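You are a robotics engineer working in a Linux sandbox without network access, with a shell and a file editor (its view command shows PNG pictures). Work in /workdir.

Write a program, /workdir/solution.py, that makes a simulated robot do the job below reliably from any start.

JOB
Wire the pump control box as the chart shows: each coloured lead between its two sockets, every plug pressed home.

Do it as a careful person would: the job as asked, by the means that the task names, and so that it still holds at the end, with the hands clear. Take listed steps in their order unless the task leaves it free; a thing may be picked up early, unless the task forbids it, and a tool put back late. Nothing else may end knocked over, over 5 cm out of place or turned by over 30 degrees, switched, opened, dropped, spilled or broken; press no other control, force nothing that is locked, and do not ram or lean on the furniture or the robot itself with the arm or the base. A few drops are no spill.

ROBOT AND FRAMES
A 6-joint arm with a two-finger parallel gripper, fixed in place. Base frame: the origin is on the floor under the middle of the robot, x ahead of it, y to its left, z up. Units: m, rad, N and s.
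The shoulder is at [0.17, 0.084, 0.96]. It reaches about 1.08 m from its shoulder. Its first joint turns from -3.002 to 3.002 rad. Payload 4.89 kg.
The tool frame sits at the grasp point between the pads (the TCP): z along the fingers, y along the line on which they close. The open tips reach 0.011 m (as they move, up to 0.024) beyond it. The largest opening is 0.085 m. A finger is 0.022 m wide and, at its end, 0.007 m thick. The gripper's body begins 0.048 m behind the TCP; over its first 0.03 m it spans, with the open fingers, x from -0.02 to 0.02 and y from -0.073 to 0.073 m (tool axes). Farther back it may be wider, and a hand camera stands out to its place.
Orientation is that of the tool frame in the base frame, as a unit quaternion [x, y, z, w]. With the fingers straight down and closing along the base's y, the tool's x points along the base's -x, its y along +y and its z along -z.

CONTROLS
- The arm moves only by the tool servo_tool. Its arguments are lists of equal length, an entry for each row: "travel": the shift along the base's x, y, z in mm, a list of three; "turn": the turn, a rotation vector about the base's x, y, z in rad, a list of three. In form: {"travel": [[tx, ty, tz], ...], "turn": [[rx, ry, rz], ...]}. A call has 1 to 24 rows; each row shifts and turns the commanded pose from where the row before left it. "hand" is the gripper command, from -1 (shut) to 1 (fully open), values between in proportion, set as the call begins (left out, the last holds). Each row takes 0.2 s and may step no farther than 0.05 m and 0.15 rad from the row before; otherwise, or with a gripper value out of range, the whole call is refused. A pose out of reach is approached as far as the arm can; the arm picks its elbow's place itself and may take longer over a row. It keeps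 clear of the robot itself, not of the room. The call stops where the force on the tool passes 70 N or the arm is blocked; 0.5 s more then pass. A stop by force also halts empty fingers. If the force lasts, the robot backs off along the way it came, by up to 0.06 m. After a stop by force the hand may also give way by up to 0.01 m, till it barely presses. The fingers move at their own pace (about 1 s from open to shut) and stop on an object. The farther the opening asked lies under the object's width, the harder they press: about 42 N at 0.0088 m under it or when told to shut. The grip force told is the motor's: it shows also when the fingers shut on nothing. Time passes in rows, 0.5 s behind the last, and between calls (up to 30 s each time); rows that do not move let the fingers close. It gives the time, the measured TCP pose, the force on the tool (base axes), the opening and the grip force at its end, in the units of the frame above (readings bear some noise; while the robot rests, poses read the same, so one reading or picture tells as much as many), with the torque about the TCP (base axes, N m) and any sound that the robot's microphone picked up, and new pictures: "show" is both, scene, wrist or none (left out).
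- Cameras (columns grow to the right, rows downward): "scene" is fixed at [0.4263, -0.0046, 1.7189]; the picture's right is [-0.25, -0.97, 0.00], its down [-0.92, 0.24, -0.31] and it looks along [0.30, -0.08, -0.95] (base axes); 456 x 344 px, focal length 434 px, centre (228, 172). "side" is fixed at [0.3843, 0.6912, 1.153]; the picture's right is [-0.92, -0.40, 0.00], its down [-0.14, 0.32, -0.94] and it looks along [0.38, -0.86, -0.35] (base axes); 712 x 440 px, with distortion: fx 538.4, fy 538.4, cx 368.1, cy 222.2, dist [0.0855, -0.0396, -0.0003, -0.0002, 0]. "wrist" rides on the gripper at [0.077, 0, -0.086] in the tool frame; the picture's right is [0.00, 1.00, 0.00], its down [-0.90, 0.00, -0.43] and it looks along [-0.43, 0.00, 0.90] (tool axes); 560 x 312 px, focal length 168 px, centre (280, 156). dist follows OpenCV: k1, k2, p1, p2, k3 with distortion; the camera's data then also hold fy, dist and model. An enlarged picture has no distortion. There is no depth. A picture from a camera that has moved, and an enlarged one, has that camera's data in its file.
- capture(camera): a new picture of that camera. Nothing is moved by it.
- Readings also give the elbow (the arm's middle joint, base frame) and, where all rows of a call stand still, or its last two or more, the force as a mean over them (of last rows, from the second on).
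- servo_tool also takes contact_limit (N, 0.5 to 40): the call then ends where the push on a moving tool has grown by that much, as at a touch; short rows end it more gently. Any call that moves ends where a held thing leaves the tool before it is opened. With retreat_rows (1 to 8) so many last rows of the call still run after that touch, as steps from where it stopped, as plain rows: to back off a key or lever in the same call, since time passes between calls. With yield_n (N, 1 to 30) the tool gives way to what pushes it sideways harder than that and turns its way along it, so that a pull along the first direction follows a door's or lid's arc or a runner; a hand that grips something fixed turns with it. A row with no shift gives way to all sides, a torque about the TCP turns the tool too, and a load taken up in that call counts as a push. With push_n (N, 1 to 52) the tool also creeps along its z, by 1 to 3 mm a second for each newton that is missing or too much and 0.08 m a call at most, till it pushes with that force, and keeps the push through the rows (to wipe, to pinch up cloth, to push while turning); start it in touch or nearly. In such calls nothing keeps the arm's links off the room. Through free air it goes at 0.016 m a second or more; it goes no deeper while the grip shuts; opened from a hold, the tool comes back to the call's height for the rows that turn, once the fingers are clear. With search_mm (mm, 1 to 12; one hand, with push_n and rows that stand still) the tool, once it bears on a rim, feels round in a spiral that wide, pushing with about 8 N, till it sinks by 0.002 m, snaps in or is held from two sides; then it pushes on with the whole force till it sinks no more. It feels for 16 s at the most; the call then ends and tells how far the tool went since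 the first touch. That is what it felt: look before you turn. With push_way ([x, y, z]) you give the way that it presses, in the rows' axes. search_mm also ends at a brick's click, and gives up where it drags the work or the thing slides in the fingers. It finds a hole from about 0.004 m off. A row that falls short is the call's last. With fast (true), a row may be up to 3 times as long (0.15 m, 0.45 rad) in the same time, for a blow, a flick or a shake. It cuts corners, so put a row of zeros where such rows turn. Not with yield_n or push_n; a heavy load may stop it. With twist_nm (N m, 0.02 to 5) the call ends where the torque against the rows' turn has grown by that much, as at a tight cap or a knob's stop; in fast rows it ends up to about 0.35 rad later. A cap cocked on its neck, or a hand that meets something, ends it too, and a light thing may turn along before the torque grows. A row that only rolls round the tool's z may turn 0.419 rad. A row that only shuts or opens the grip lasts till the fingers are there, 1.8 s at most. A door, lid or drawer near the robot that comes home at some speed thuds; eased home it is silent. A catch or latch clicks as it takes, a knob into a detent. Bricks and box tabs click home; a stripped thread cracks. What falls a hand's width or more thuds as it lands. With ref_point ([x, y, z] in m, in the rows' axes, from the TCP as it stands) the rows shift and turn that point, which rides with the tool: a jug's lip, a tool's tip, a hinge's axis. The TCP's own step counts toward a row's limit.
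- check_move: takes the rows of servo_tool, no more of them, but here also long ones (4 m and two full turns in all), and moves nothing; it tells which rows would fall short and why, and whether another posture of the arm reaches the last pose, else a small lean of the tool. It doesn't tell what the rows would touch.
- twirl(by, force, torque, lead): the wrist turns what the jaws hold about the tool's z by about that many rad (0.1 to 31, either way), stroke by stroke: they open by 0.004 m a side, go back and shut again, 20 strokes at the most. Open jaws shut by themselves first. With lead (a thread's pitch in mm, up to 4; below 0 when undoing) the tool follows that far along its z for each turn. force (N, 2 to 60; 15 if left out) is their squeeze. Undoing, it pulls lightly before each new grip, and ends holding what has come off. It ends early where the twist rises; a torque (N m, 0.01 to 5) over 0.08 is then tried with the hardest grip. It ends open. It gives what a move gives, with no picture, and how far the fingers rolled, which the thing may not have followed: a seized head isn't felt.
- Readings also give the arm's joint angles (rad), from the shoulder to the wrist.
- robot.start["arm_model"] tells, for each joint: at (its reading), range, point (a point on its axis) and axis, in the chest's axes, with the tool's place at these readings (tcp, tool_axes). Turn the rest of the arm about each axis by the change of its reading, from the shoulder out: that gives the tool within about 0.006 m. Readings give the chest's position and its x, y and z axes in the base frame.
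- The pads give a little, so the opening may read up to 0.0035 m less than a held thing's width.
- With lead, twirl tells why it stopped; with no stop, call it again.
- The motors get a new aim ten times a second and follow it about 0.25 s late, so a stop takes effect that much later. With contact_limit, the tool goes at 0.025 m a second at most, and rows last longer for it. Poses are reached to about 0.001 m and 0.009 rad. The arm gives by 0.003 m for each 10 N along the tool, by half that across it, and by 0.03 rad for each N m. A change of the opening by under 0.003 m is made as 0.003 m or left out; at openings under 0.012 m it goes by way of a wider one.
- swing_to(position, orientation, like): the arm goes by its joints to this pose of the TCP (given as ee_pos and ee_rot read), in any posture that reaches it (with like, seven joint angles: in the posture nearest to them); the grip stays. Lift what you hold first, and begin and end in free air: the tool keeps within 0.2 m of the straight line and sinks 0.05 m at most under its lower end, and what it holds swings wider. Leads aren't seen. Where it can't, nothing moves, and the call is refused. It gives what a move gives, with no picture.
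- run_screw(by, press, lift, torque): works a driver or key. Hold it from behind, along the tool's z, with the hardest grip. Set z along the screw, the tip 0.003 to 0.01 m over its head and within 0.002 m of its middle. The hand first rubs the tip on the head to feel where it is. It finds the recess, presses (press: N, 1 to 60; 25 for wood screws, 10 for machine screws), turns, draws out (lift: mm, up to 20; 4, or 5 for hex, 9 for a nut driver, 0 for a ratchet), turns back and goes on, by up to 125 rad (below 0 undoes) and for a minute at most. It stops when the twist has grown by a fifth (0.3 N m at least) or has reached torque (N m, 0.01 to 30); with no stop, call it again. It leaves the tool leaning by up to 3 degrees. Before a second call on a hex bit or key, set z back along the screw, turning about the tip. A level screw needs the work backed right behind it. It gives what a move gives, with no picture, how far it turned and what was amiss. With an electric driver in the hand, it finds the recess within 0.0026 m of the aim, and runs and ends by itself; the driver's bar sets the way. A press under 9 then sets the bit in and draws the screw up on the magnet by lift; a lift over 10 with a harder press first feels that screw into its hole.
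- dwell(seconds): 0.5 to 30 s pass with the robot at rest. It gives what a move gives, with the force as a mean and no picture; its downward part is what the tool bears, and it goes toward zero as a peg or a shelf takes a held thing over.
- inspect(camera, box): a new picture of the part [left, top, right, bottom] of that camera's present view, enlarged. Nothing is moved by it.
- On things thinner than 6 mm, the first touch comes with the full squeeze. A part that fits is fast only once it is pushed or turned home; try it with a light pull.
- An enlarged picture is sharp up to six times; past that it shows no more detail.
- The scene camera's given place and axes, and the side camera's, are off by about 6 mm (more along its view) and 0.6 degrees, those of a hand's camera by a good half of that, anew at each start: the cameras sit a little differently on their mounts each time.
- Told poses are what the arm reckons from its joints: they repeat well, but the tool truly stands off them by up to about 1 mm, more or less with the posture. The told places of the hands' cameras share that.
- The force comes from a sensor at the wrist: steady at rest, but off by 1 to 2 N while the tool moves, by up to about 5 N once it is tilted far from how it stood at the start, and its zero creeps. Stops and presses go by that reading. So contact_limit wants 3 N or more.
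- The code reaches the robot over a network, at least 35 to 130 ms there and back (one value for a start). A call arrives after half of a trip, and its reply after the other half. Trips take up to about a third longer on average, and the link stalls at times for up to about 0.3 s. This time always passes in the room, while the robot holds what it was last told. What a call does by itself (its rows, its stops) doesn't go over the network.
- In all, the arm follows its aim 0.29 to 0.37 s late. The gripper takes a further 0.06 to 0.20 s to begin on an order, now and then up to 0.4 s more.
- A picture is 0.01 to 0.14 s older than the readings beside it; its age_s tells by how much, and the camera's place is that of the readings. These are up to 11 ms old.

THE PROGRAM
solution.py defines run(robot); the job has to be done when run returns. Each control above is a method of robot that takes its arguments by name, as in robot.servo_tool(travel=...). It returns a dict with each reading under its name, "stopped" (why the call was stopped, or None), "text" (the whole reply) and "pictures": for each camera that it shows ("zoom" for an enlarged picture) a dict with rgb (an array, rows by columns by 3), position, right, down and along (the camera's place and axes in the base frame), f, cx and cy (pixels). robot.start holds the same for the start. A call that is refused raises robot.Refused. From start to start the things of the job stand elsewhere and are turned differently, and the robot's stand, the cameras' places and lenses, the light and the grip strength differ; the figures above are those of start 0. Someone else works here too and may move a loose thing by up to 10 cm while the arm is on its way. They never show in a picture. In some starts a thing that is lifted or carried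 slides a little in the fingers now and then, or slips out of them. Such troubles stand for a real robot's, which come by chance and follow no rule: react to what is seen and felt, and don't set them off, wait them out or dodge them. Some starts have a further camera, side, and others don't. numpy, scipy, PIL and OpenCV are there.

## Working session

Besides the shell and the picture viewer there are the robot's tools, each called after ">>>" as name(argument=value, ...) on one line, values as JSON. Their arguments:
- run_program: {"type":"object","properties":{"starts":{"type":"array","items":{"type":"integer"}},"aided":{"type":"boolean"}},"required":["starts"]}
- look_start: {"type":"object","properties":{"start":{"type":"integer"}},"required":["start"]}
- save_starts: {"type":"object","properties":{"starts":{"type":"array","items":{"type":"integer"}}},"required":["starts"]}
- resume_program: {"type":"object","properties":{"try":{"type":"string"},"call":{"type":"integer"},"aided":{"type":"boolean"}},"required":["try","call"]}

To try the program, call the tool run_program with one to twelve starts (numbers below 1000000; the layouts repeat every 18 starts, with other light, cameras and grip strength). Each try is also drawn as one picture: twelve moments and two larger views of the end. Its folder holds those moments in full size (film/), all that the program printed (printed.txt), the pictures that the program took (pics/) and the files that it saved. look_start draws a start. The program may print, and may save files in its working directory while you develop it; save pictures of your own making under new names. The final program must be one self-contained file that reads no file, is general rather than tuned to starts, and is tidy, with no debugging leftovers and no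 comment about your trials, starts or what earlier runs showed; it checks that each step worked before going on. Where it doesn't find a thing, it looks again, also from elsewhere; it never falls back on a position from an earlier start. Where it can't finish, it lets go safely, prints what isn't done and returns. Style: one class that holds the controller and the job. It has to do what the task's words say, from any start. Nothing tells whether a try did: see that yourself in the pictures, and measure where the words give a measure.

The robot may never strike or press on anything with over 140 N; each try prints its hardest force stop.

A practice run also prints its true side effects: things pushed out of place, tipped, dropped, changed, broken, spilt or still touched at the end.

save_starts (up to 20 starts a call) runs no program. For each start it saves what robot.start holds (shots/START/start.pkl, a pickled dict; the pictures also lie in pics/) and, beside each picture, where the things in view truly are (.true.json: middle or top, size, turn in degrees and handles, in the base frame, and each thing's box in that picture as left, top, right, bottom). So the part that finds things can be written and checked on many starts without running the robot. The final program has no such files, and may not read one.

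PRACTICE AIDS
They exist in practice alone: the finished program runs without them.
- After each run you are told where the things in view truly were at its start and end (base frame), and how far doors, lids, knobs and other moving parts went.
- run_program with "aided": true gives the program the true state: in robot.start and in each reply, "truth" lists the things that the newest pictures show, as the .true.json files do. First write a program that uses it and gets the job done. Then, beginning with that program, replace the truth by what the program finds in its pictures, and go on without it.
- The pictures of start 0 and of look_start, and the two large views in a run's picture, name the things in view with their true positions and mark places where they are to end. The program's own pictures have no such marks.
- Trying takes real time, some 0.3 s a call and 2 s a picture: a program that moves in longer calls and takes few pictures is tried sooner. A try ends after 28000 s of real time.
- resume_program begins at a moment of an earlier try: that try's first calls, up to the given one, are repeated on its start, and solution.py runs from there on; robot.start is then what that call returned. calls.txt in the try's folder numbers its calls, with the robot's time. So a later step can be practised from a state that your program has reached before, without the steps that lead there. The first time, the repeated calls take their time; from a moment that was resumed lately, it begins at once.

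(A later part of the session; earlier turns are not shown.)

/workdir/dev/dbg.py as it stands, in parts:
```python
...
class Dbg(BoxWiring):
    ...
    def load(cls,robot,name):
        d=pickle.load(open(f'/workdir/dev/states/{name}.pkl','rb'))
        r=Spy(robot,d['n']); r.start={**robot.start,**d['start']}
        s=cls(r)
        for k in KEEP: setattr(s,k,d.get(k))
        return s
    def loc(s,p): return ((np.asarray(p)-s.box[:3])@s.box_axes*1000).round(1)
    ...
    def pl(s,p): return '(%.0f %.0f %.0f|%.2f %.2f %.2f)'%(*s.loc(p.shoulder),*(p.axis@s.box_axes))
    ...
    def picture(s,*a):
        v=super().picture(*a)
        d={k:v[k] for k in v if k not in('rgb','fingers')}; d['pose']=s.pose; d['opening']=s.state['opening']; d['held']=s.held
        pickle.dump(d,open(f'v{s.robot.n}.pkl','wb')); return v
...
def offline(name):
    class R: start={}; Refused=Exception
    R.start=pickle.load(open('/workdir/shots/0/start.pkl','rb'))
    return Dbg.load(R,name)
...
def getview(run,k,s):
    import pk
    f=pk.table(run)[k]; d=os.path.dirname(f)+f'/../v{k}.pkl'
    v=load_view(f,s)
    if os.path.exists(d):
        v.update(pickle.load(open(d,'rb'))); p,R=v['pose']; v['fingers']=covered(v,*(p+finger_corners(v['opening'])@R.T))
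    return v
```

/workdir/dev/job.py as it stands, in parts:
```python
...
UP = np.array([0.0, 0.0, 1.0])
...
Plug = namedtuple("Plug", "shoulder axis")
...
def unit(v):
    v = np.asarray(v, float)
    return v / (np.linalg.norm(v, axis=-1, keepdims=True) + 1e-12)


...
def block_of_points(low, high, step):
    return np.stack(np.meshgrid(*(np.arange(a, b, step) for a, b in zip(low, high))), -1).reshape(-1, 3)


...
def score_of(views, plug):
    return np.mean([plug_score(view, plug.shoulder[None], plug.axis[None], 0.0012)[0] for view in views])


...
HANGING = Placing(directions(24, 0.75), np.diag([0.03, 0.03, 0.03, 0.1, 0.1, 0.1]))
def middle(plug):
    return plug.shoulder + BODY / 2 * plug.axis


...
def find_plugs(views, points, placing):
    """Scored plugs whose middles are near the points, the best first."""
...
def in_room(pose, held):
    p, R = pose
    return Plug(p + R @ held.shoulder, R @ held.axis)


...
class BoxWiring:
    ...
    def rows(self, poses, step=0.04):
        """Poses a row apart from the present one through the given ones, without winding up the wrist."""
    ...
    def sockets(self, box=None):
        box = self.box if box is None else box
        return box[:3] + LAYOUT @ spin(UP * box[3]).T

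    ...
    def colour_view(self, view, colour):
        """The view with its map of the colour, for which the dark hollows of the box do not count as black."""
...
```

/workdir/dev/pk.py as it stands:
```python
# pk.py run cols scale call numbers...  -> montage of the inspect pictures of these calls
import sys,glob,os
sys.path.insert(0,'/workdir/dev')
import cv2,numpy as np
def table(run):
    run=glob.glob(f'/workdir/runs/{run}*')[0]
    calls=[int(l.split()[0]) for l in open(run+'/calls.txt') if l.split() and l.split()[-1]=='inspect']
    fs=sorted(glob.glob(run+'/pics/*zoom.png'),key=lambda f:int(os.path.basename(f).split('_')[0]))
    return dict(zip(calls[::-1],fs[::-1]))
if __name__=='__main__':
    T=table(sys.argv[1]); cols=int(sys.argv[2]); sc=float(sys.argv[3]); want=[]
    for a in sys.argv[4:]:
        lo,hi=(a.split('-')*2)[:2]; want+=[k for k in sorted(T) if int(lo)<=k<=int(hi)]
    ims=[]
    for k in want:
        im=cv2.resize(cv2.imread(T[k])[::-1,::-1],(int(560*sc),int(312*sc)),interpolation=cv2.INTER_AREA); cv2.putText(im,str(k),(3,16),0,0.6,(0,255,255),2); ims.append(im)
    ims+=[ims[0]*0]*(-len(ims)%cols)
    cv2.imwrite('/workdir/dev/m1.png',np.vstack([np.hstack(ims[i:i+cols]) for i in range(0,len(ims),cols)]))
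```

View /workdir/dev/m1.png

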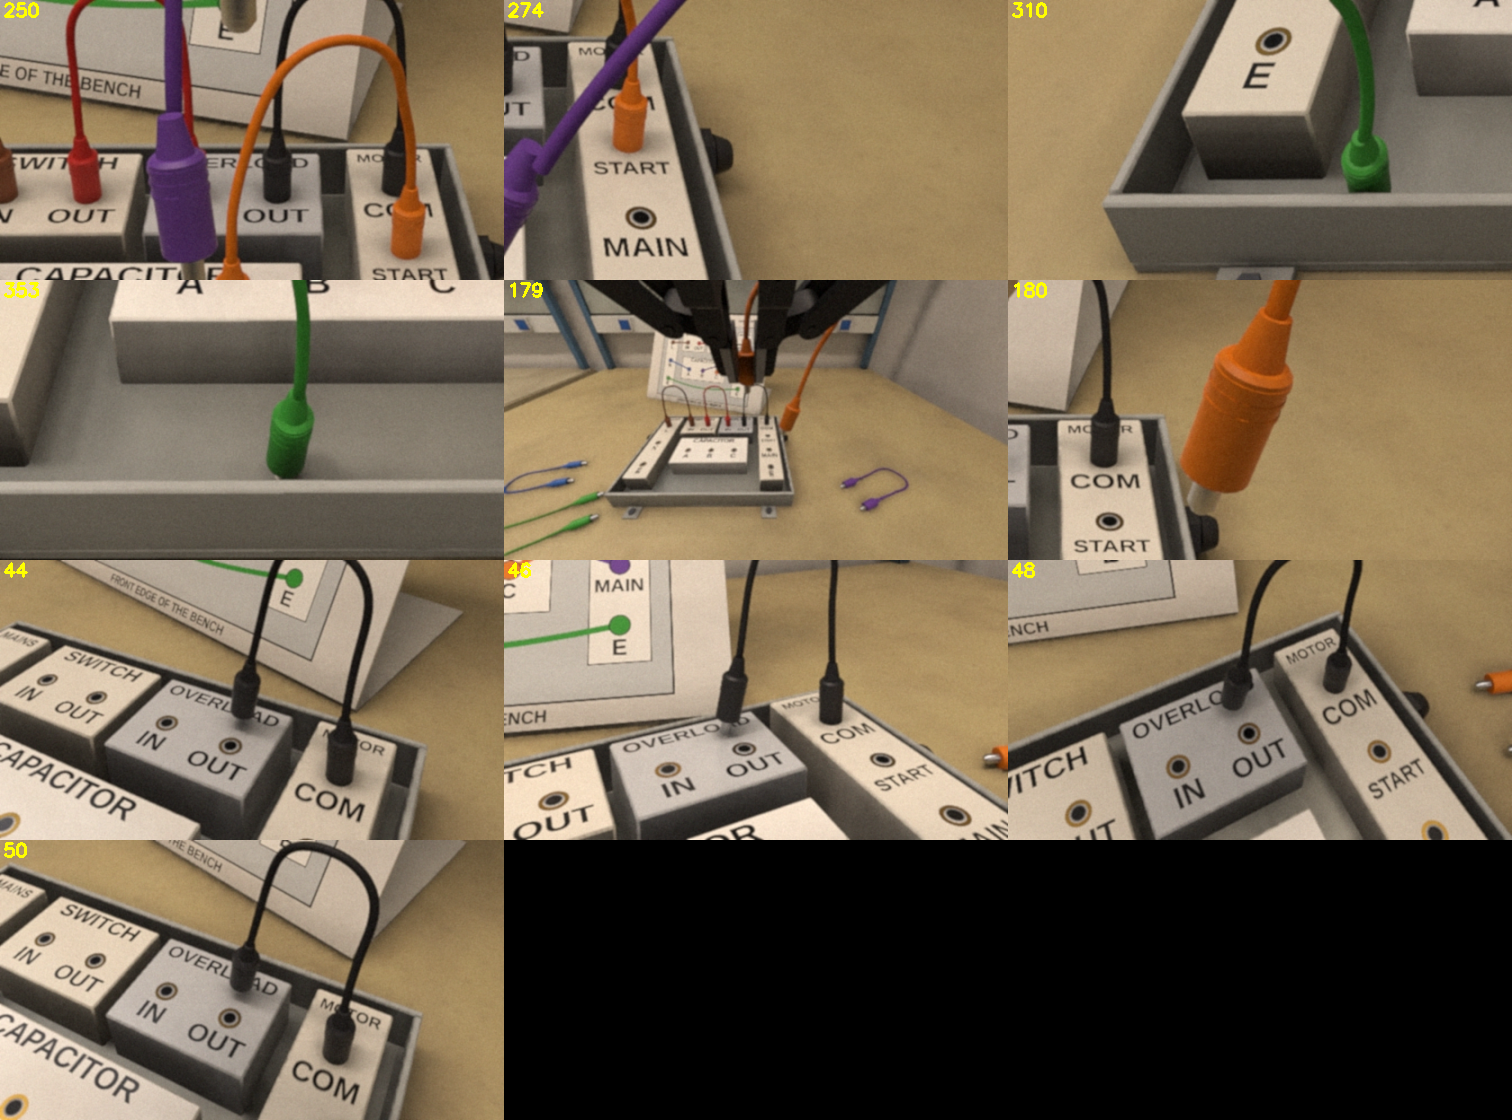

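View /workdir/runs/013_start1/film.png

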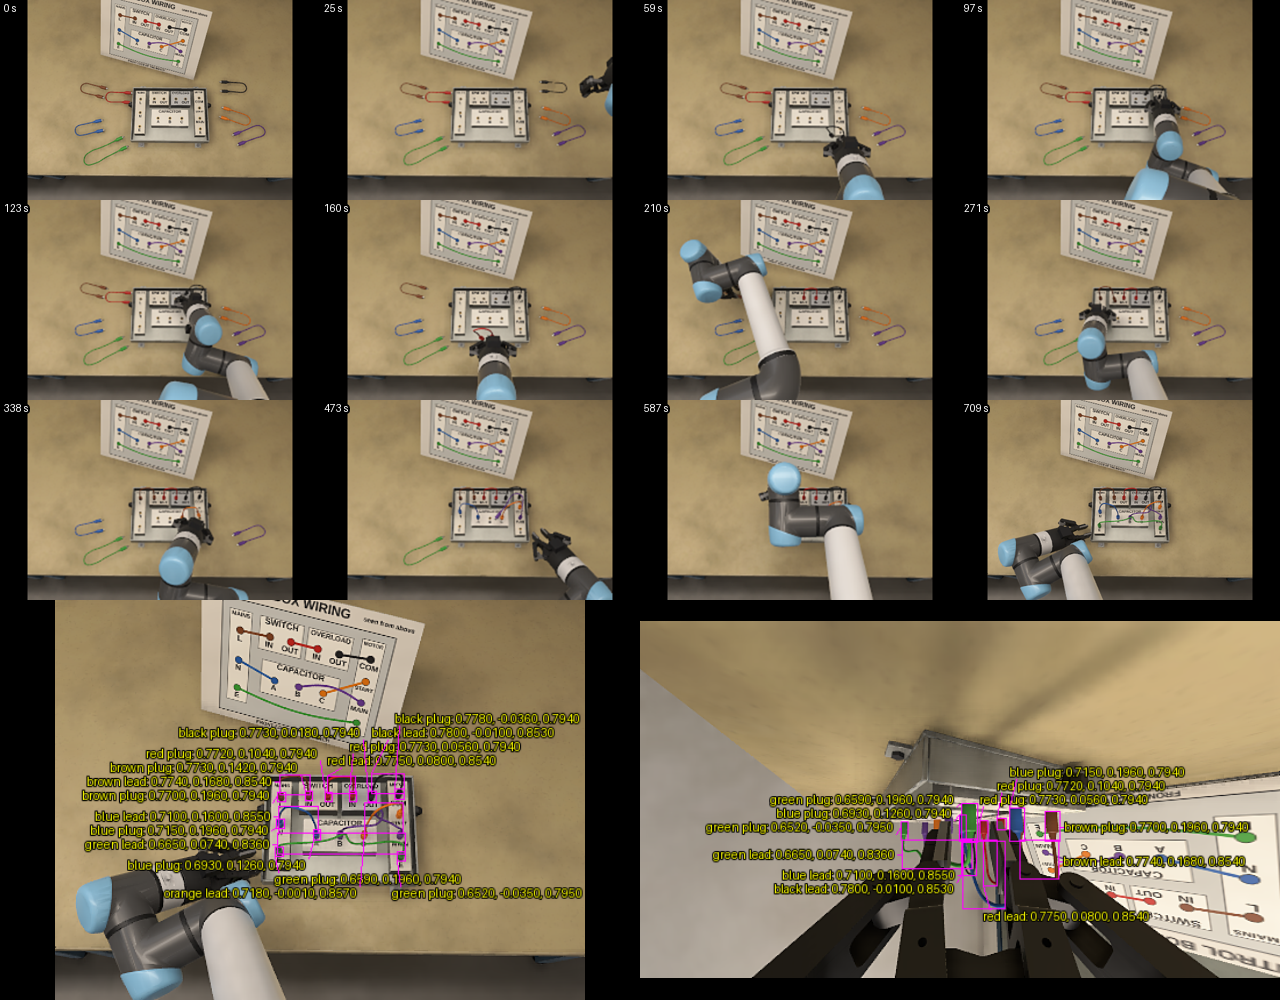

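```bash
cd /workdir; python3 dev/pk.py 013 2 1.3 249 273 309 352; cat > dev/t14.py <<'E'
import sys; sys.path.insert(0,'/workdir/dev')
from dbg import *
for c,a,b in (('purple',249,250),('purple',273,274),('green',309,310),('green',352,353),('orange',179,180)):
    s=offline('013_start1_'+c)
    v=s.colour_view(getview('013',a,s),c); w=s.colour_view(getview('013',b,s),c)
    held=middle(in_room(v['pose'],v['held']))
    points = held + block_of_points((-0.14, -0.14, -0.24), (0.14, 0.14, 0.03), 0.004)
    beside = np.linalg.norm(np.cross(unit(points - v["eye"]), held - v["eye"]), axis=1) > 0.012
    print(c,'held',s.loc(held),'eye',s.loc(v['eye']),v['f'],w['f'])
    for sc,g in find_plugs([v], points[beside & (points[:, 2] > s.bench)], HANGING): print('  guess',round(sc,2),s.pl(g),np.linalg.norm(middle(g)-v['eye']).round(3))
    rays=np.array([[ (x-w['centre'][0])/w['f'],(y-w['centre'][1])/w['f'],1] for x in range(0,560,8) for y in range(0,312,8)])@w['axes'].T
    pts=(w['eye']+rays[:,None]*np.geomspace(0.08,0.5,50)[:,None]).reshape(-1,3)
    for sc,g in find_plugs([w], pts, HANGING): print('  close',round(sc,2),s.pl(g),np.linalg.norm(middle(g)-v['eye']).round(3))
E
python3 dev/t14.py
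```

```text
purple held [-150.   -57.7  212. ] eye [-274.8  -64.1  253. ] 190.4 1003.5
  guess 0.89 (-71 -49 102|0.82 0.06 0.57) 0.258
  close 0.98 (-117 -43 116|0.20 0.09 0.97) 0.204
purple held [-150.3  -58.8  212.1] eye [-274.6  -64.5  252.5] 189.4 1003.5
  guess 0.87 (-75 -130 69|-0.08 -0.08 0.99) 0.271
  close 0.77 (130 -122 -52|-0.28 -0.24 0.93) 0.501
  close 0.65 (148 -132 -48|-0.35 -0.44 0.82) 0.514
  close 0.59 (117 -116 -46|-0.22 -0.42 0.88) 0.487
green held [-149.3    0.8  211.7] eye [-273.8   -5.1  252.6] 1010.7 1003.5
  guess 0.82 (-111 78 3|-0.33 -0.22 0.92) 0.298
  guess 0.8 (-148 58 63|-0.53 -0.27 0.80) 0.224
  close 0.82 (-144 54 58|-0.52 -0.26 0.81) 0.229
  close 0.77 (-105 74 -7|-0.36 -0.17 0.92) 0.308
  close 0.74 (-150 51 68|-0.52 -0.26 0.81) 0.217
  close 0.67 (-138 58 45|-0.44 -0.24 0.86) 0.244
green held [-150.     0.4  211.4] eye [-274.1   -5.5  251. ] 1003.5 1003.5
  guess 0.95 (-94 12 -23|-0.03 -0.15 0.99) 0.319
  guess 0.7 (-94 10 -7|-0.47 -0.08 0.88) 0.303
  guess 0.29 (-176 5 109|-0.52 0.05 0.85) 0.161
  close 0.95 (-94 10 -23|-0.04 -0.14 0.99) 0.319
orange held [-150.9  -81.9  212.2] eye [-275.1  -88.1  252.2] 189.4 1010.7
  guess 0.99 (-134 -120 143|0.02 -0.25 0.97) 0.176
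  close 1.0 (-144 -119 152|-0.13 -0.16 0.98) 0.16
  close 0.59 (-44 -151 114|-0.57 -0.06 0.82) 0.266
```

View /workdir/dev/m1.png

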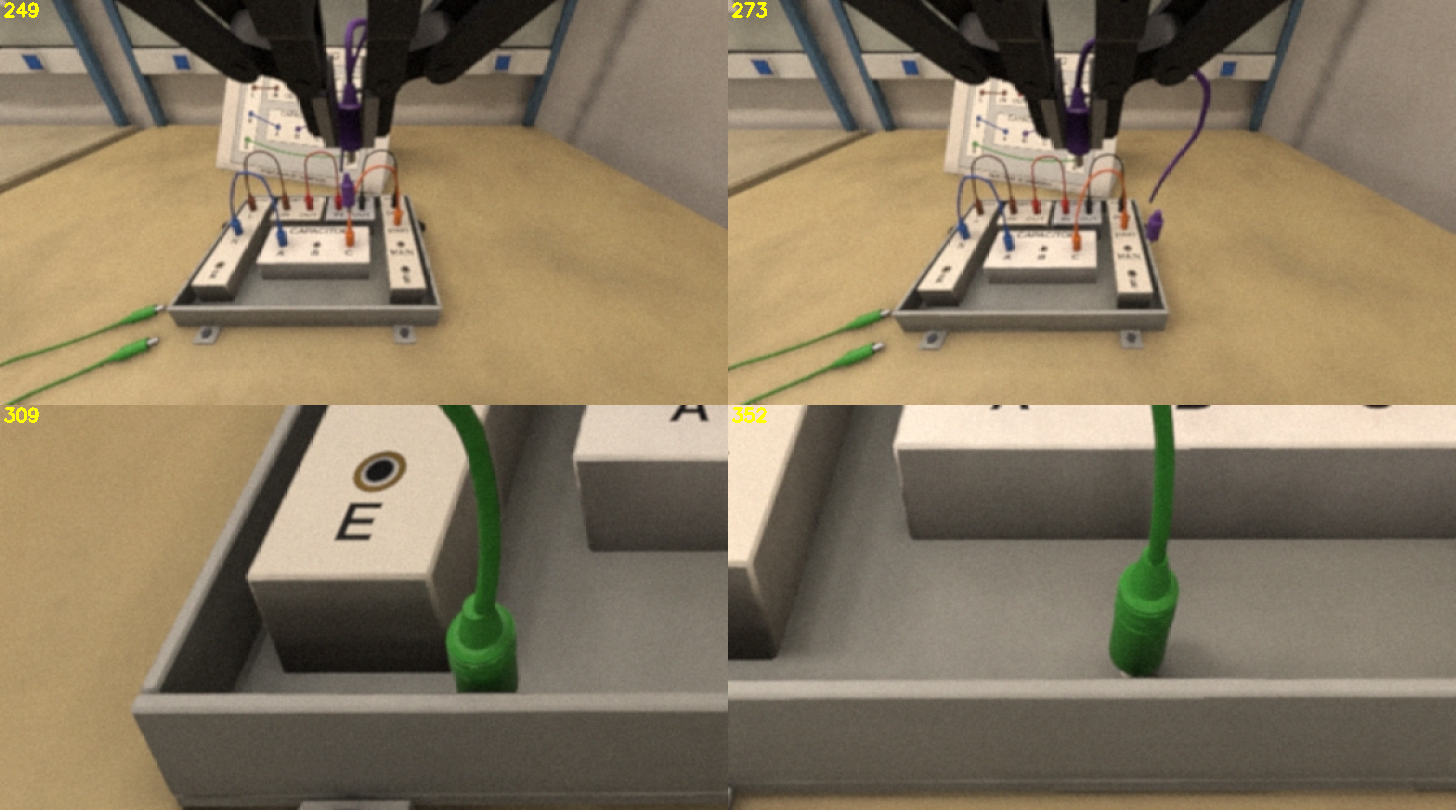

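```bash
cd /workdir; cat > dev/t15.py <<'E'
import sys; sys.path.insert(0,'/workdir/dev')
from dbg import *
s=offline('013_start1_black'); rows=[]
for k in (44,46,48,50):
    v=s.colour_view(getview('013',k,s),'black')
    m=v['map']; im=np.dstack([np.nan_to_num(m,nan=0)*255]*3); im[np.isnan(m)]=(0,0,255)
    lv=np.clip(v['rgb'].mean(-1)*2.5,0,255)
    rows.append(np.hstack([v['rgb'][::-1,::-1,::-1],np.dstack([lv]*3)[::-1,::-1],im[::-1,::-1]]))
    print(k,score_of([v],Plug(s.sockets()[7],UP)))
cv2.imwrite('dev/m1.png',np.vstack(rows).astype(np.uint8))
E
python3 dev/t15.py
```

```text
44 0.7523856
46 0.69096625
48 0.85021895
50 0.8824539
```

View /workdir/dev/m1.png

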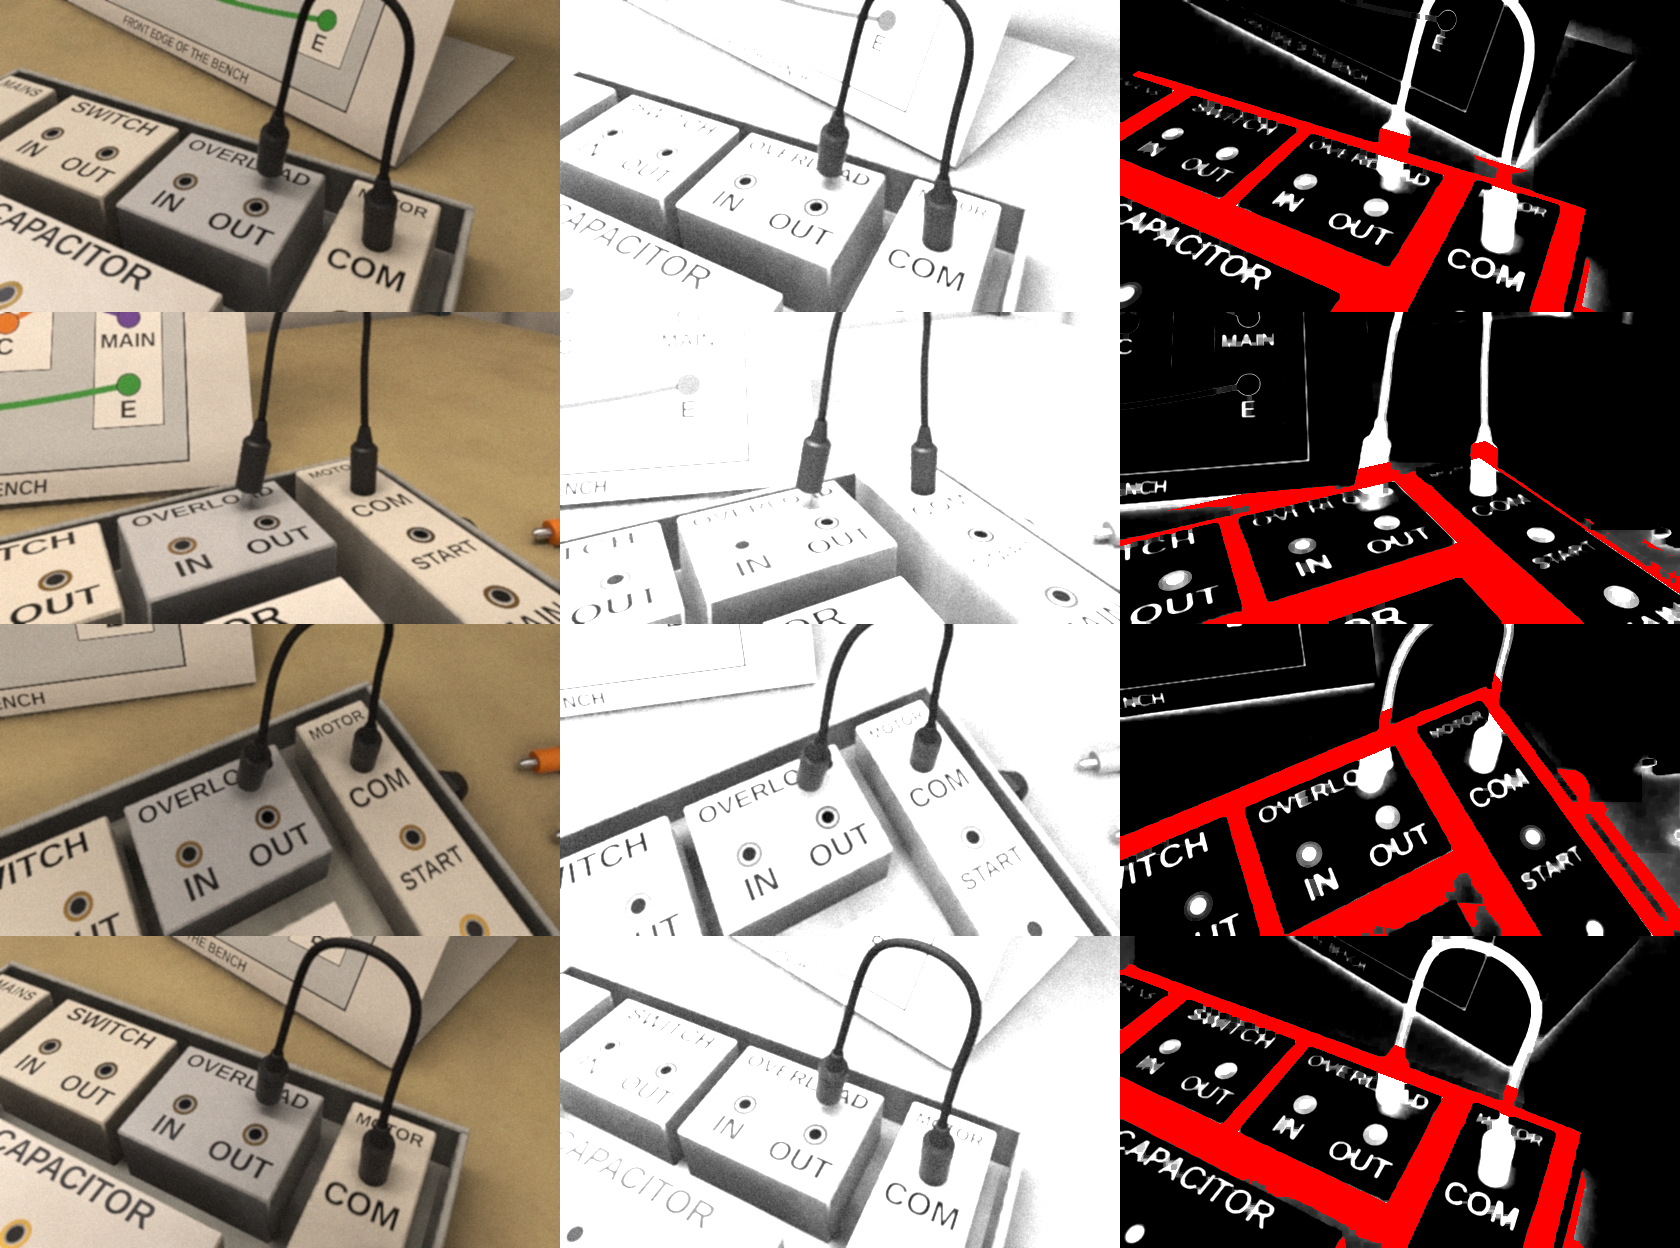

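```bash
cd /workdir; sed -n 244,252p runs/013_start1/calls.txt; sed -n 303,311p runs/013_start1/calls.txt; cat > solution.py <<'E'
import sys; sys.path.insert(0,'/workdir/dev')
from dbg import *
def run(robot):
    s=Dbg.load(robot,'013_start1_purple'); c='purple'
    s.held=pickle.load(open('/workdir/runs/013_start1/v249.pkl','rb'))['held']
    held=middle(in_room(s.pose,s.held))
    views=[]
    for i in range(14):
        v=s.picture(held+[0.03,0,-0.09],0.055); views.append((s.robot.last['clock'],v))
        if i>7: s.robot.dwell(seconds=1)
    for t,v in views:
        w=s.colour_view(v,c)
        rays=np.array([[ (x-w['centre'][0])/w['f'],(y-w['centre'][1])/w['f'],1] for x in range(0,560,4) for y in range(0,312,4)])@w['axes'].T
        pts=(w['eye']+rays[:,None]*np.geomspace(0.13,0.3,30)[:,None]).reshape(-1,3)
        print(t,[(round(float(sc),2),s.pl(g)) for sc,g in find_plugs([w], pts, HANGING)[:1]])
E
```

```text
244 438.7 s servo_tool
245 439.8 s servo_tool
246 441.3 s servo_tool
247 442.6 s servo_tool
248 447.5 s servo_tool
249 447.6 s inspect
250 448.4 s inspect
251 450.2 s servo_tool
252 452.0 s servo_tool
303 553.3 s servo_tool
304 554.4 s servo_tool
305 555.9 s servo_tool
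306 557.2 s servo_tool
307 562.9 s servo_tool
308 562.9 s inspect
309 563.8 s inspect
310 564.0 s inspect
311 567.2 s servo_tool
```

>>> resume_program(try="013_start1", call=248)

```text
start 1: the program crashed; ended at 448 s after 1 calls; force stops 0; side effects: cb purple lead b is still touched; picture: runs/014_start1/film.png
truly, at the start (base frame, m): brown lead middle [0.83, 0.42, 0.743]; brown plug middle [0.834, 0.356, 0.746], turned -15.0 degrees; brown plug middle [0.794, 0.367, 0.746], turned -15.0 degrees; red lead middle [0.794, 0.313, 0.743]; red plug middle [0.812, 0.252, 0.746], turned -3.0 degrees; red plug middle [0.77, 0.254, 0.746], turned -3.0 degrees; blue lead middle [0.655, 0.42, 0.743]; blue plug middle [0.69, 0.364, 0.746], turned 13.0 degrees; blue plug middle [0.649, 0.354, 0.746], turned 14.0 degrees; green lead middle [0.558, 0.349, 0.742]; green plug middle [0.619, 0.276, 0.746], turned 27.0 degrees; green plug middle [0.581, 0.257, 0.746], turned 27.0 degrees; black lead middle [0.842, -0.21, 0.743]; black plug middle [0.865, -0.151, 0.746], turned -1.0 degrees; black plug middle [0.823, -0.15, 0.746], turned -2.0 degrees; orange lead middle [0.707, -0.207, 0.743]
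truly, at the end (base frame, m): brown lead middle [0.774, 0.168, 0.854]; brown plug middle [0.773, 0.142, 0.794], turned -155.0 degrees; brown plug middle [0.77, 0.196, 0.794], turned -158.0 degrees; red lead middle [0.775, 0.08, 0.854]; red plug middle [0.773, 0.056, 0.794], turned -158.0 degrees; red plug middle [0.772, 0.104, 0.794], turned -156.0 degrees; blue lead middle [0.71, 0.16, 0.855]; blue plug middle [0.693, 0.126, 0.794], turned -157.0 degrees; blue plug middle [0.715, 0.196, 0.794], turned -173.0 degrees; green lead middle [0.558, 0.349, 0.742]; green plug middle [0.619, 0.276, 0.746], turned 27.0 degrees; green plug middle [0.581, 0.257, 0.746], turned 27.0 degrees; black lead middle [0.78, -0.01, 0.853]; black plug middle [0.773, 0.018, 0.794], turned 22.0 degrees; black plug middle [0.778, -0.036, 0.794], turned 22.0 degrees; orange lead middle [0.717, -0.001, 0.857]
Traceback (most recent call last):
  File "solution.py", line 9, in run
    v=s.picture(held+[0.03,0,-0.09],0.055); views.append((s.robot.last['clock'],v))
                                                          ~~~~~~~~~~~~^^^^^^^^^
KeyError: 'clock'
```

```bash
cd /workdir; cat > solution.py <<'E'
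import sys; sys.path.insert(0,'/workdir/dev')
from dbg import *
def run(robot):
    s=Dbg.load(robot,'013_start1_purple'); c='purple'
    s.held=pickle.load(open('/workdir/runs/013_start1/v249.pkl','rb'))['held']
    held=middle(in_room(s.pose,s.held))
    views=[]
    for i in range(20):
        v=s.picture(held+[0.03,0,-0.09],0.055); views.append((i,v))
        if i%5==4: print(s.robot.dwell(seconds=2)['clock'])
    print({k:v for k,v in s.robot.last.items() if k!='pictures'})
    for t,v in views:
        w=s.colour_view(v,c)
        rays=np.array([[ (x-w['centre'][0])/w['f'],(y-w['centre'][1])/w['f'],1] for x in range(0,560,4) for y in range(0,312,4)])@w['axes'].T
        pts=(w['eye']+rays[:,None]*np.geomspace(0.13,0.3,30)[:,None]).reshape(-1,3)
        print(t,[(round(float(sc),2),s.pl(g)) for sc,g in find_plugs([w], pts, HANGING)[:1]])
E
```

```text
(no output)
```

>>> resume_program(try="013_start1", call=248)

```text
start 1: the program ran to its end; ended at 459 s after 24 calls; force stops 0; side effects: cb purple lead b is still touched; picture: runs/015_start1/film.png
truly, at the start (base frame, m): brown lead middle [0.83, 0.42, 0.743]; brown plug middle [0.834, 0.356, 0.746], turned -15.0 degrees; brown plug middle [0.794, 0.367, 0.746], turned -15.0 degrees; red lead middle [0.794, 0.313, 0.743]; red plug middle [0.812, 0.252, 0.746], turned -3.0 degrees; red plug middle [0.77, 0.254, 0.746], turned -3.0 degrees; blue lead middle [0.655, 0.42, 0.743]; blue plug middle [0.69, 0.364, 0.746], turned 13.0 degrees; blue plug middle [0.649, 0.354, 0.746], turned 14.0 degrees; green lead middle [0.558, 0.349, 0.742]; green plug middle [0.619, 0.276, 0.746], turned 27.0 degrees; green plug middle [0.581, 0.257, 0.746], turned 27.0 degrees; black lead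 middle [0.842, -0.21, 0.743]; black plug middle [0.865, -0.151, 0.746], turned -1.0 degrees; black plug middle [0.823, -0.15, 0.746], turned -2.0 degrees; orange lead middle [0.707, -0.207, 0.743]
truly, at the end (base frame, m): brown lead middle [0.774, 0.168, 0.854]; brown plug middle [0.773, 0.142, 0.794], turned -155.0 degrees; brown plug middle [0.77, 0.196, 0.794], turned -158.0 degrees; red lead middle [0.775, 0.08, 0.854]; red plug middle [0.773, 0.056, 0.794], turned -158.0 degrees; red plug middle [0.772, 0.104, 0.794], turned -156.0 degrees; blue lead middle [0.71, 0.16, 0.855]; blue plug middle [0.693, 0.126, 0.794], turned -157.0 degrees; blue plug middle [0.715, 0.196, 0.794], turned -173.0 degrees; green lead middle [0.558, 0.349, 0.742]; green plug middle [0.619, 0.276, 0.746], turned 27.0 degrees; green plug middle [0.581, 0.257, 0.746], turned 27.0 degrees; black lead middle [0.78, -0.01, 0.853]; black plug middle [0.773, 0.018, 0.794], turned 22.0 degrees; black plug middle [0.778, -0.036, 0.794], turned 22.0 degrees; orange lead middle [0.717, -0.001, 0.857]
450.4
453.3
456.1
459.0
{'stopped': None, 'text': 'clock: 459.0\nee_pos: [0.5518, 0.0223, 1.0111]\nee_rot: [0.001, 0.955, 0.001, 0.298]\nwrist_force: [-0.5, -1.1, 0.3]\nmean force: [-0.48, -0.83, 0.32]\nwrist_torque: [0.08, -0.04, 0.07]\nopening: 0.012\ngrip_force: 35.9\njoint angles: [-0.325, -0.183, 0.0, 2.358, 2.752, 1.388, -0.269]\nelbow: [-0.0111, 0.0309, 1.3779]\nchest position: [0.0, 0.0001, 0.9601]\nchest axes: [[1.0, 0.0, 0.0], [0.0, 1.0, 0.0], [0.0, 0.0, 1.0]]', 'clock': 459.0, 'ee_pos': [0.5518, 0.0223, 1.0111], 'ee_rot': [0.001, 0.955, 0.001, 0.298], 'wrist_force': [-0.5, -1.1, 0.3], 'mean force': [-0.48, -0.83, 0.32], 'wrist_torque': [0.08, -0.04, 0.07], 'opening': 0.012, 'grip_force':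 35.9, 'joint angles': [-0.325, -0.183, 0.0, 2.358, 2.752, 1.388, -0.269], 'elbow': [-0.0111, 0.0309, 1.3779], 'chest position': [0.0, 0.0001, 0.9601], 'chest axes': [[1.0, 0.0, 0.0], [0.0, 1.0, 0.0], [0.0, 0.0, 1.0]]}
0 [(0.94, '(-80 -50 108|0.08 0.05 1.00)')]
1 [(0.92, '(-73 -37 111|-0.03 -0.03 1.00)')]
2 [(0.93, '(-71 -24 112|-0.03 -0.10 0.99)')]
3 [(0.92, '(-76 -13 115|-0.02 -0.16 0.99)')]
4 [(0.9, '(-80 -9 116|0.04 -0.16 0.99)')]
5 [(1.0, '(-112 -33 112|0.80 0.09 0.59)')]
6 [(1.0, '(-113 -33 112|0.79 0.08 0.60)')]
7 [(1.0, '(-106 -32 108|0.36 0.00 0.93)')]
8 [(1.0, '(-105 -32 105|0.28 0.00 0.96)')]
9 [(1.0, '(-104 -31 104|0.27 0.00 0.96)')]
10 [(1.0, '(-103 -31 103|0.11 -0.03 0.99)')]
11 [(1.0, '(-102 -31 102|0.12 -0.03 0.99)')]
12 [(1.0, '(-102 -31 102|0.12 -0.03 0.99)')]
13 [(1.0, '(-103 -31 103|0.11 -0.03 0.99)')]
14 [(1.0, '(-102 -31 102|0.12 -0.02 0.99)')]
15 [(1.0, '(-102 -31 102|0.11 -0.03 0.99)')]
16 [(1.0, '(-102 -31 103|0.11 -0.03 0.99)')]
17 [(1.0, '(-102 -30 102|0.13 -0.02 0.99)')]
18 [(1.0, '(-102 -31 103|0.11 -0.03 0.99)')]
19 [(1.0, '(-103 -31 103|0.11 -0.03 0.99)')]
```

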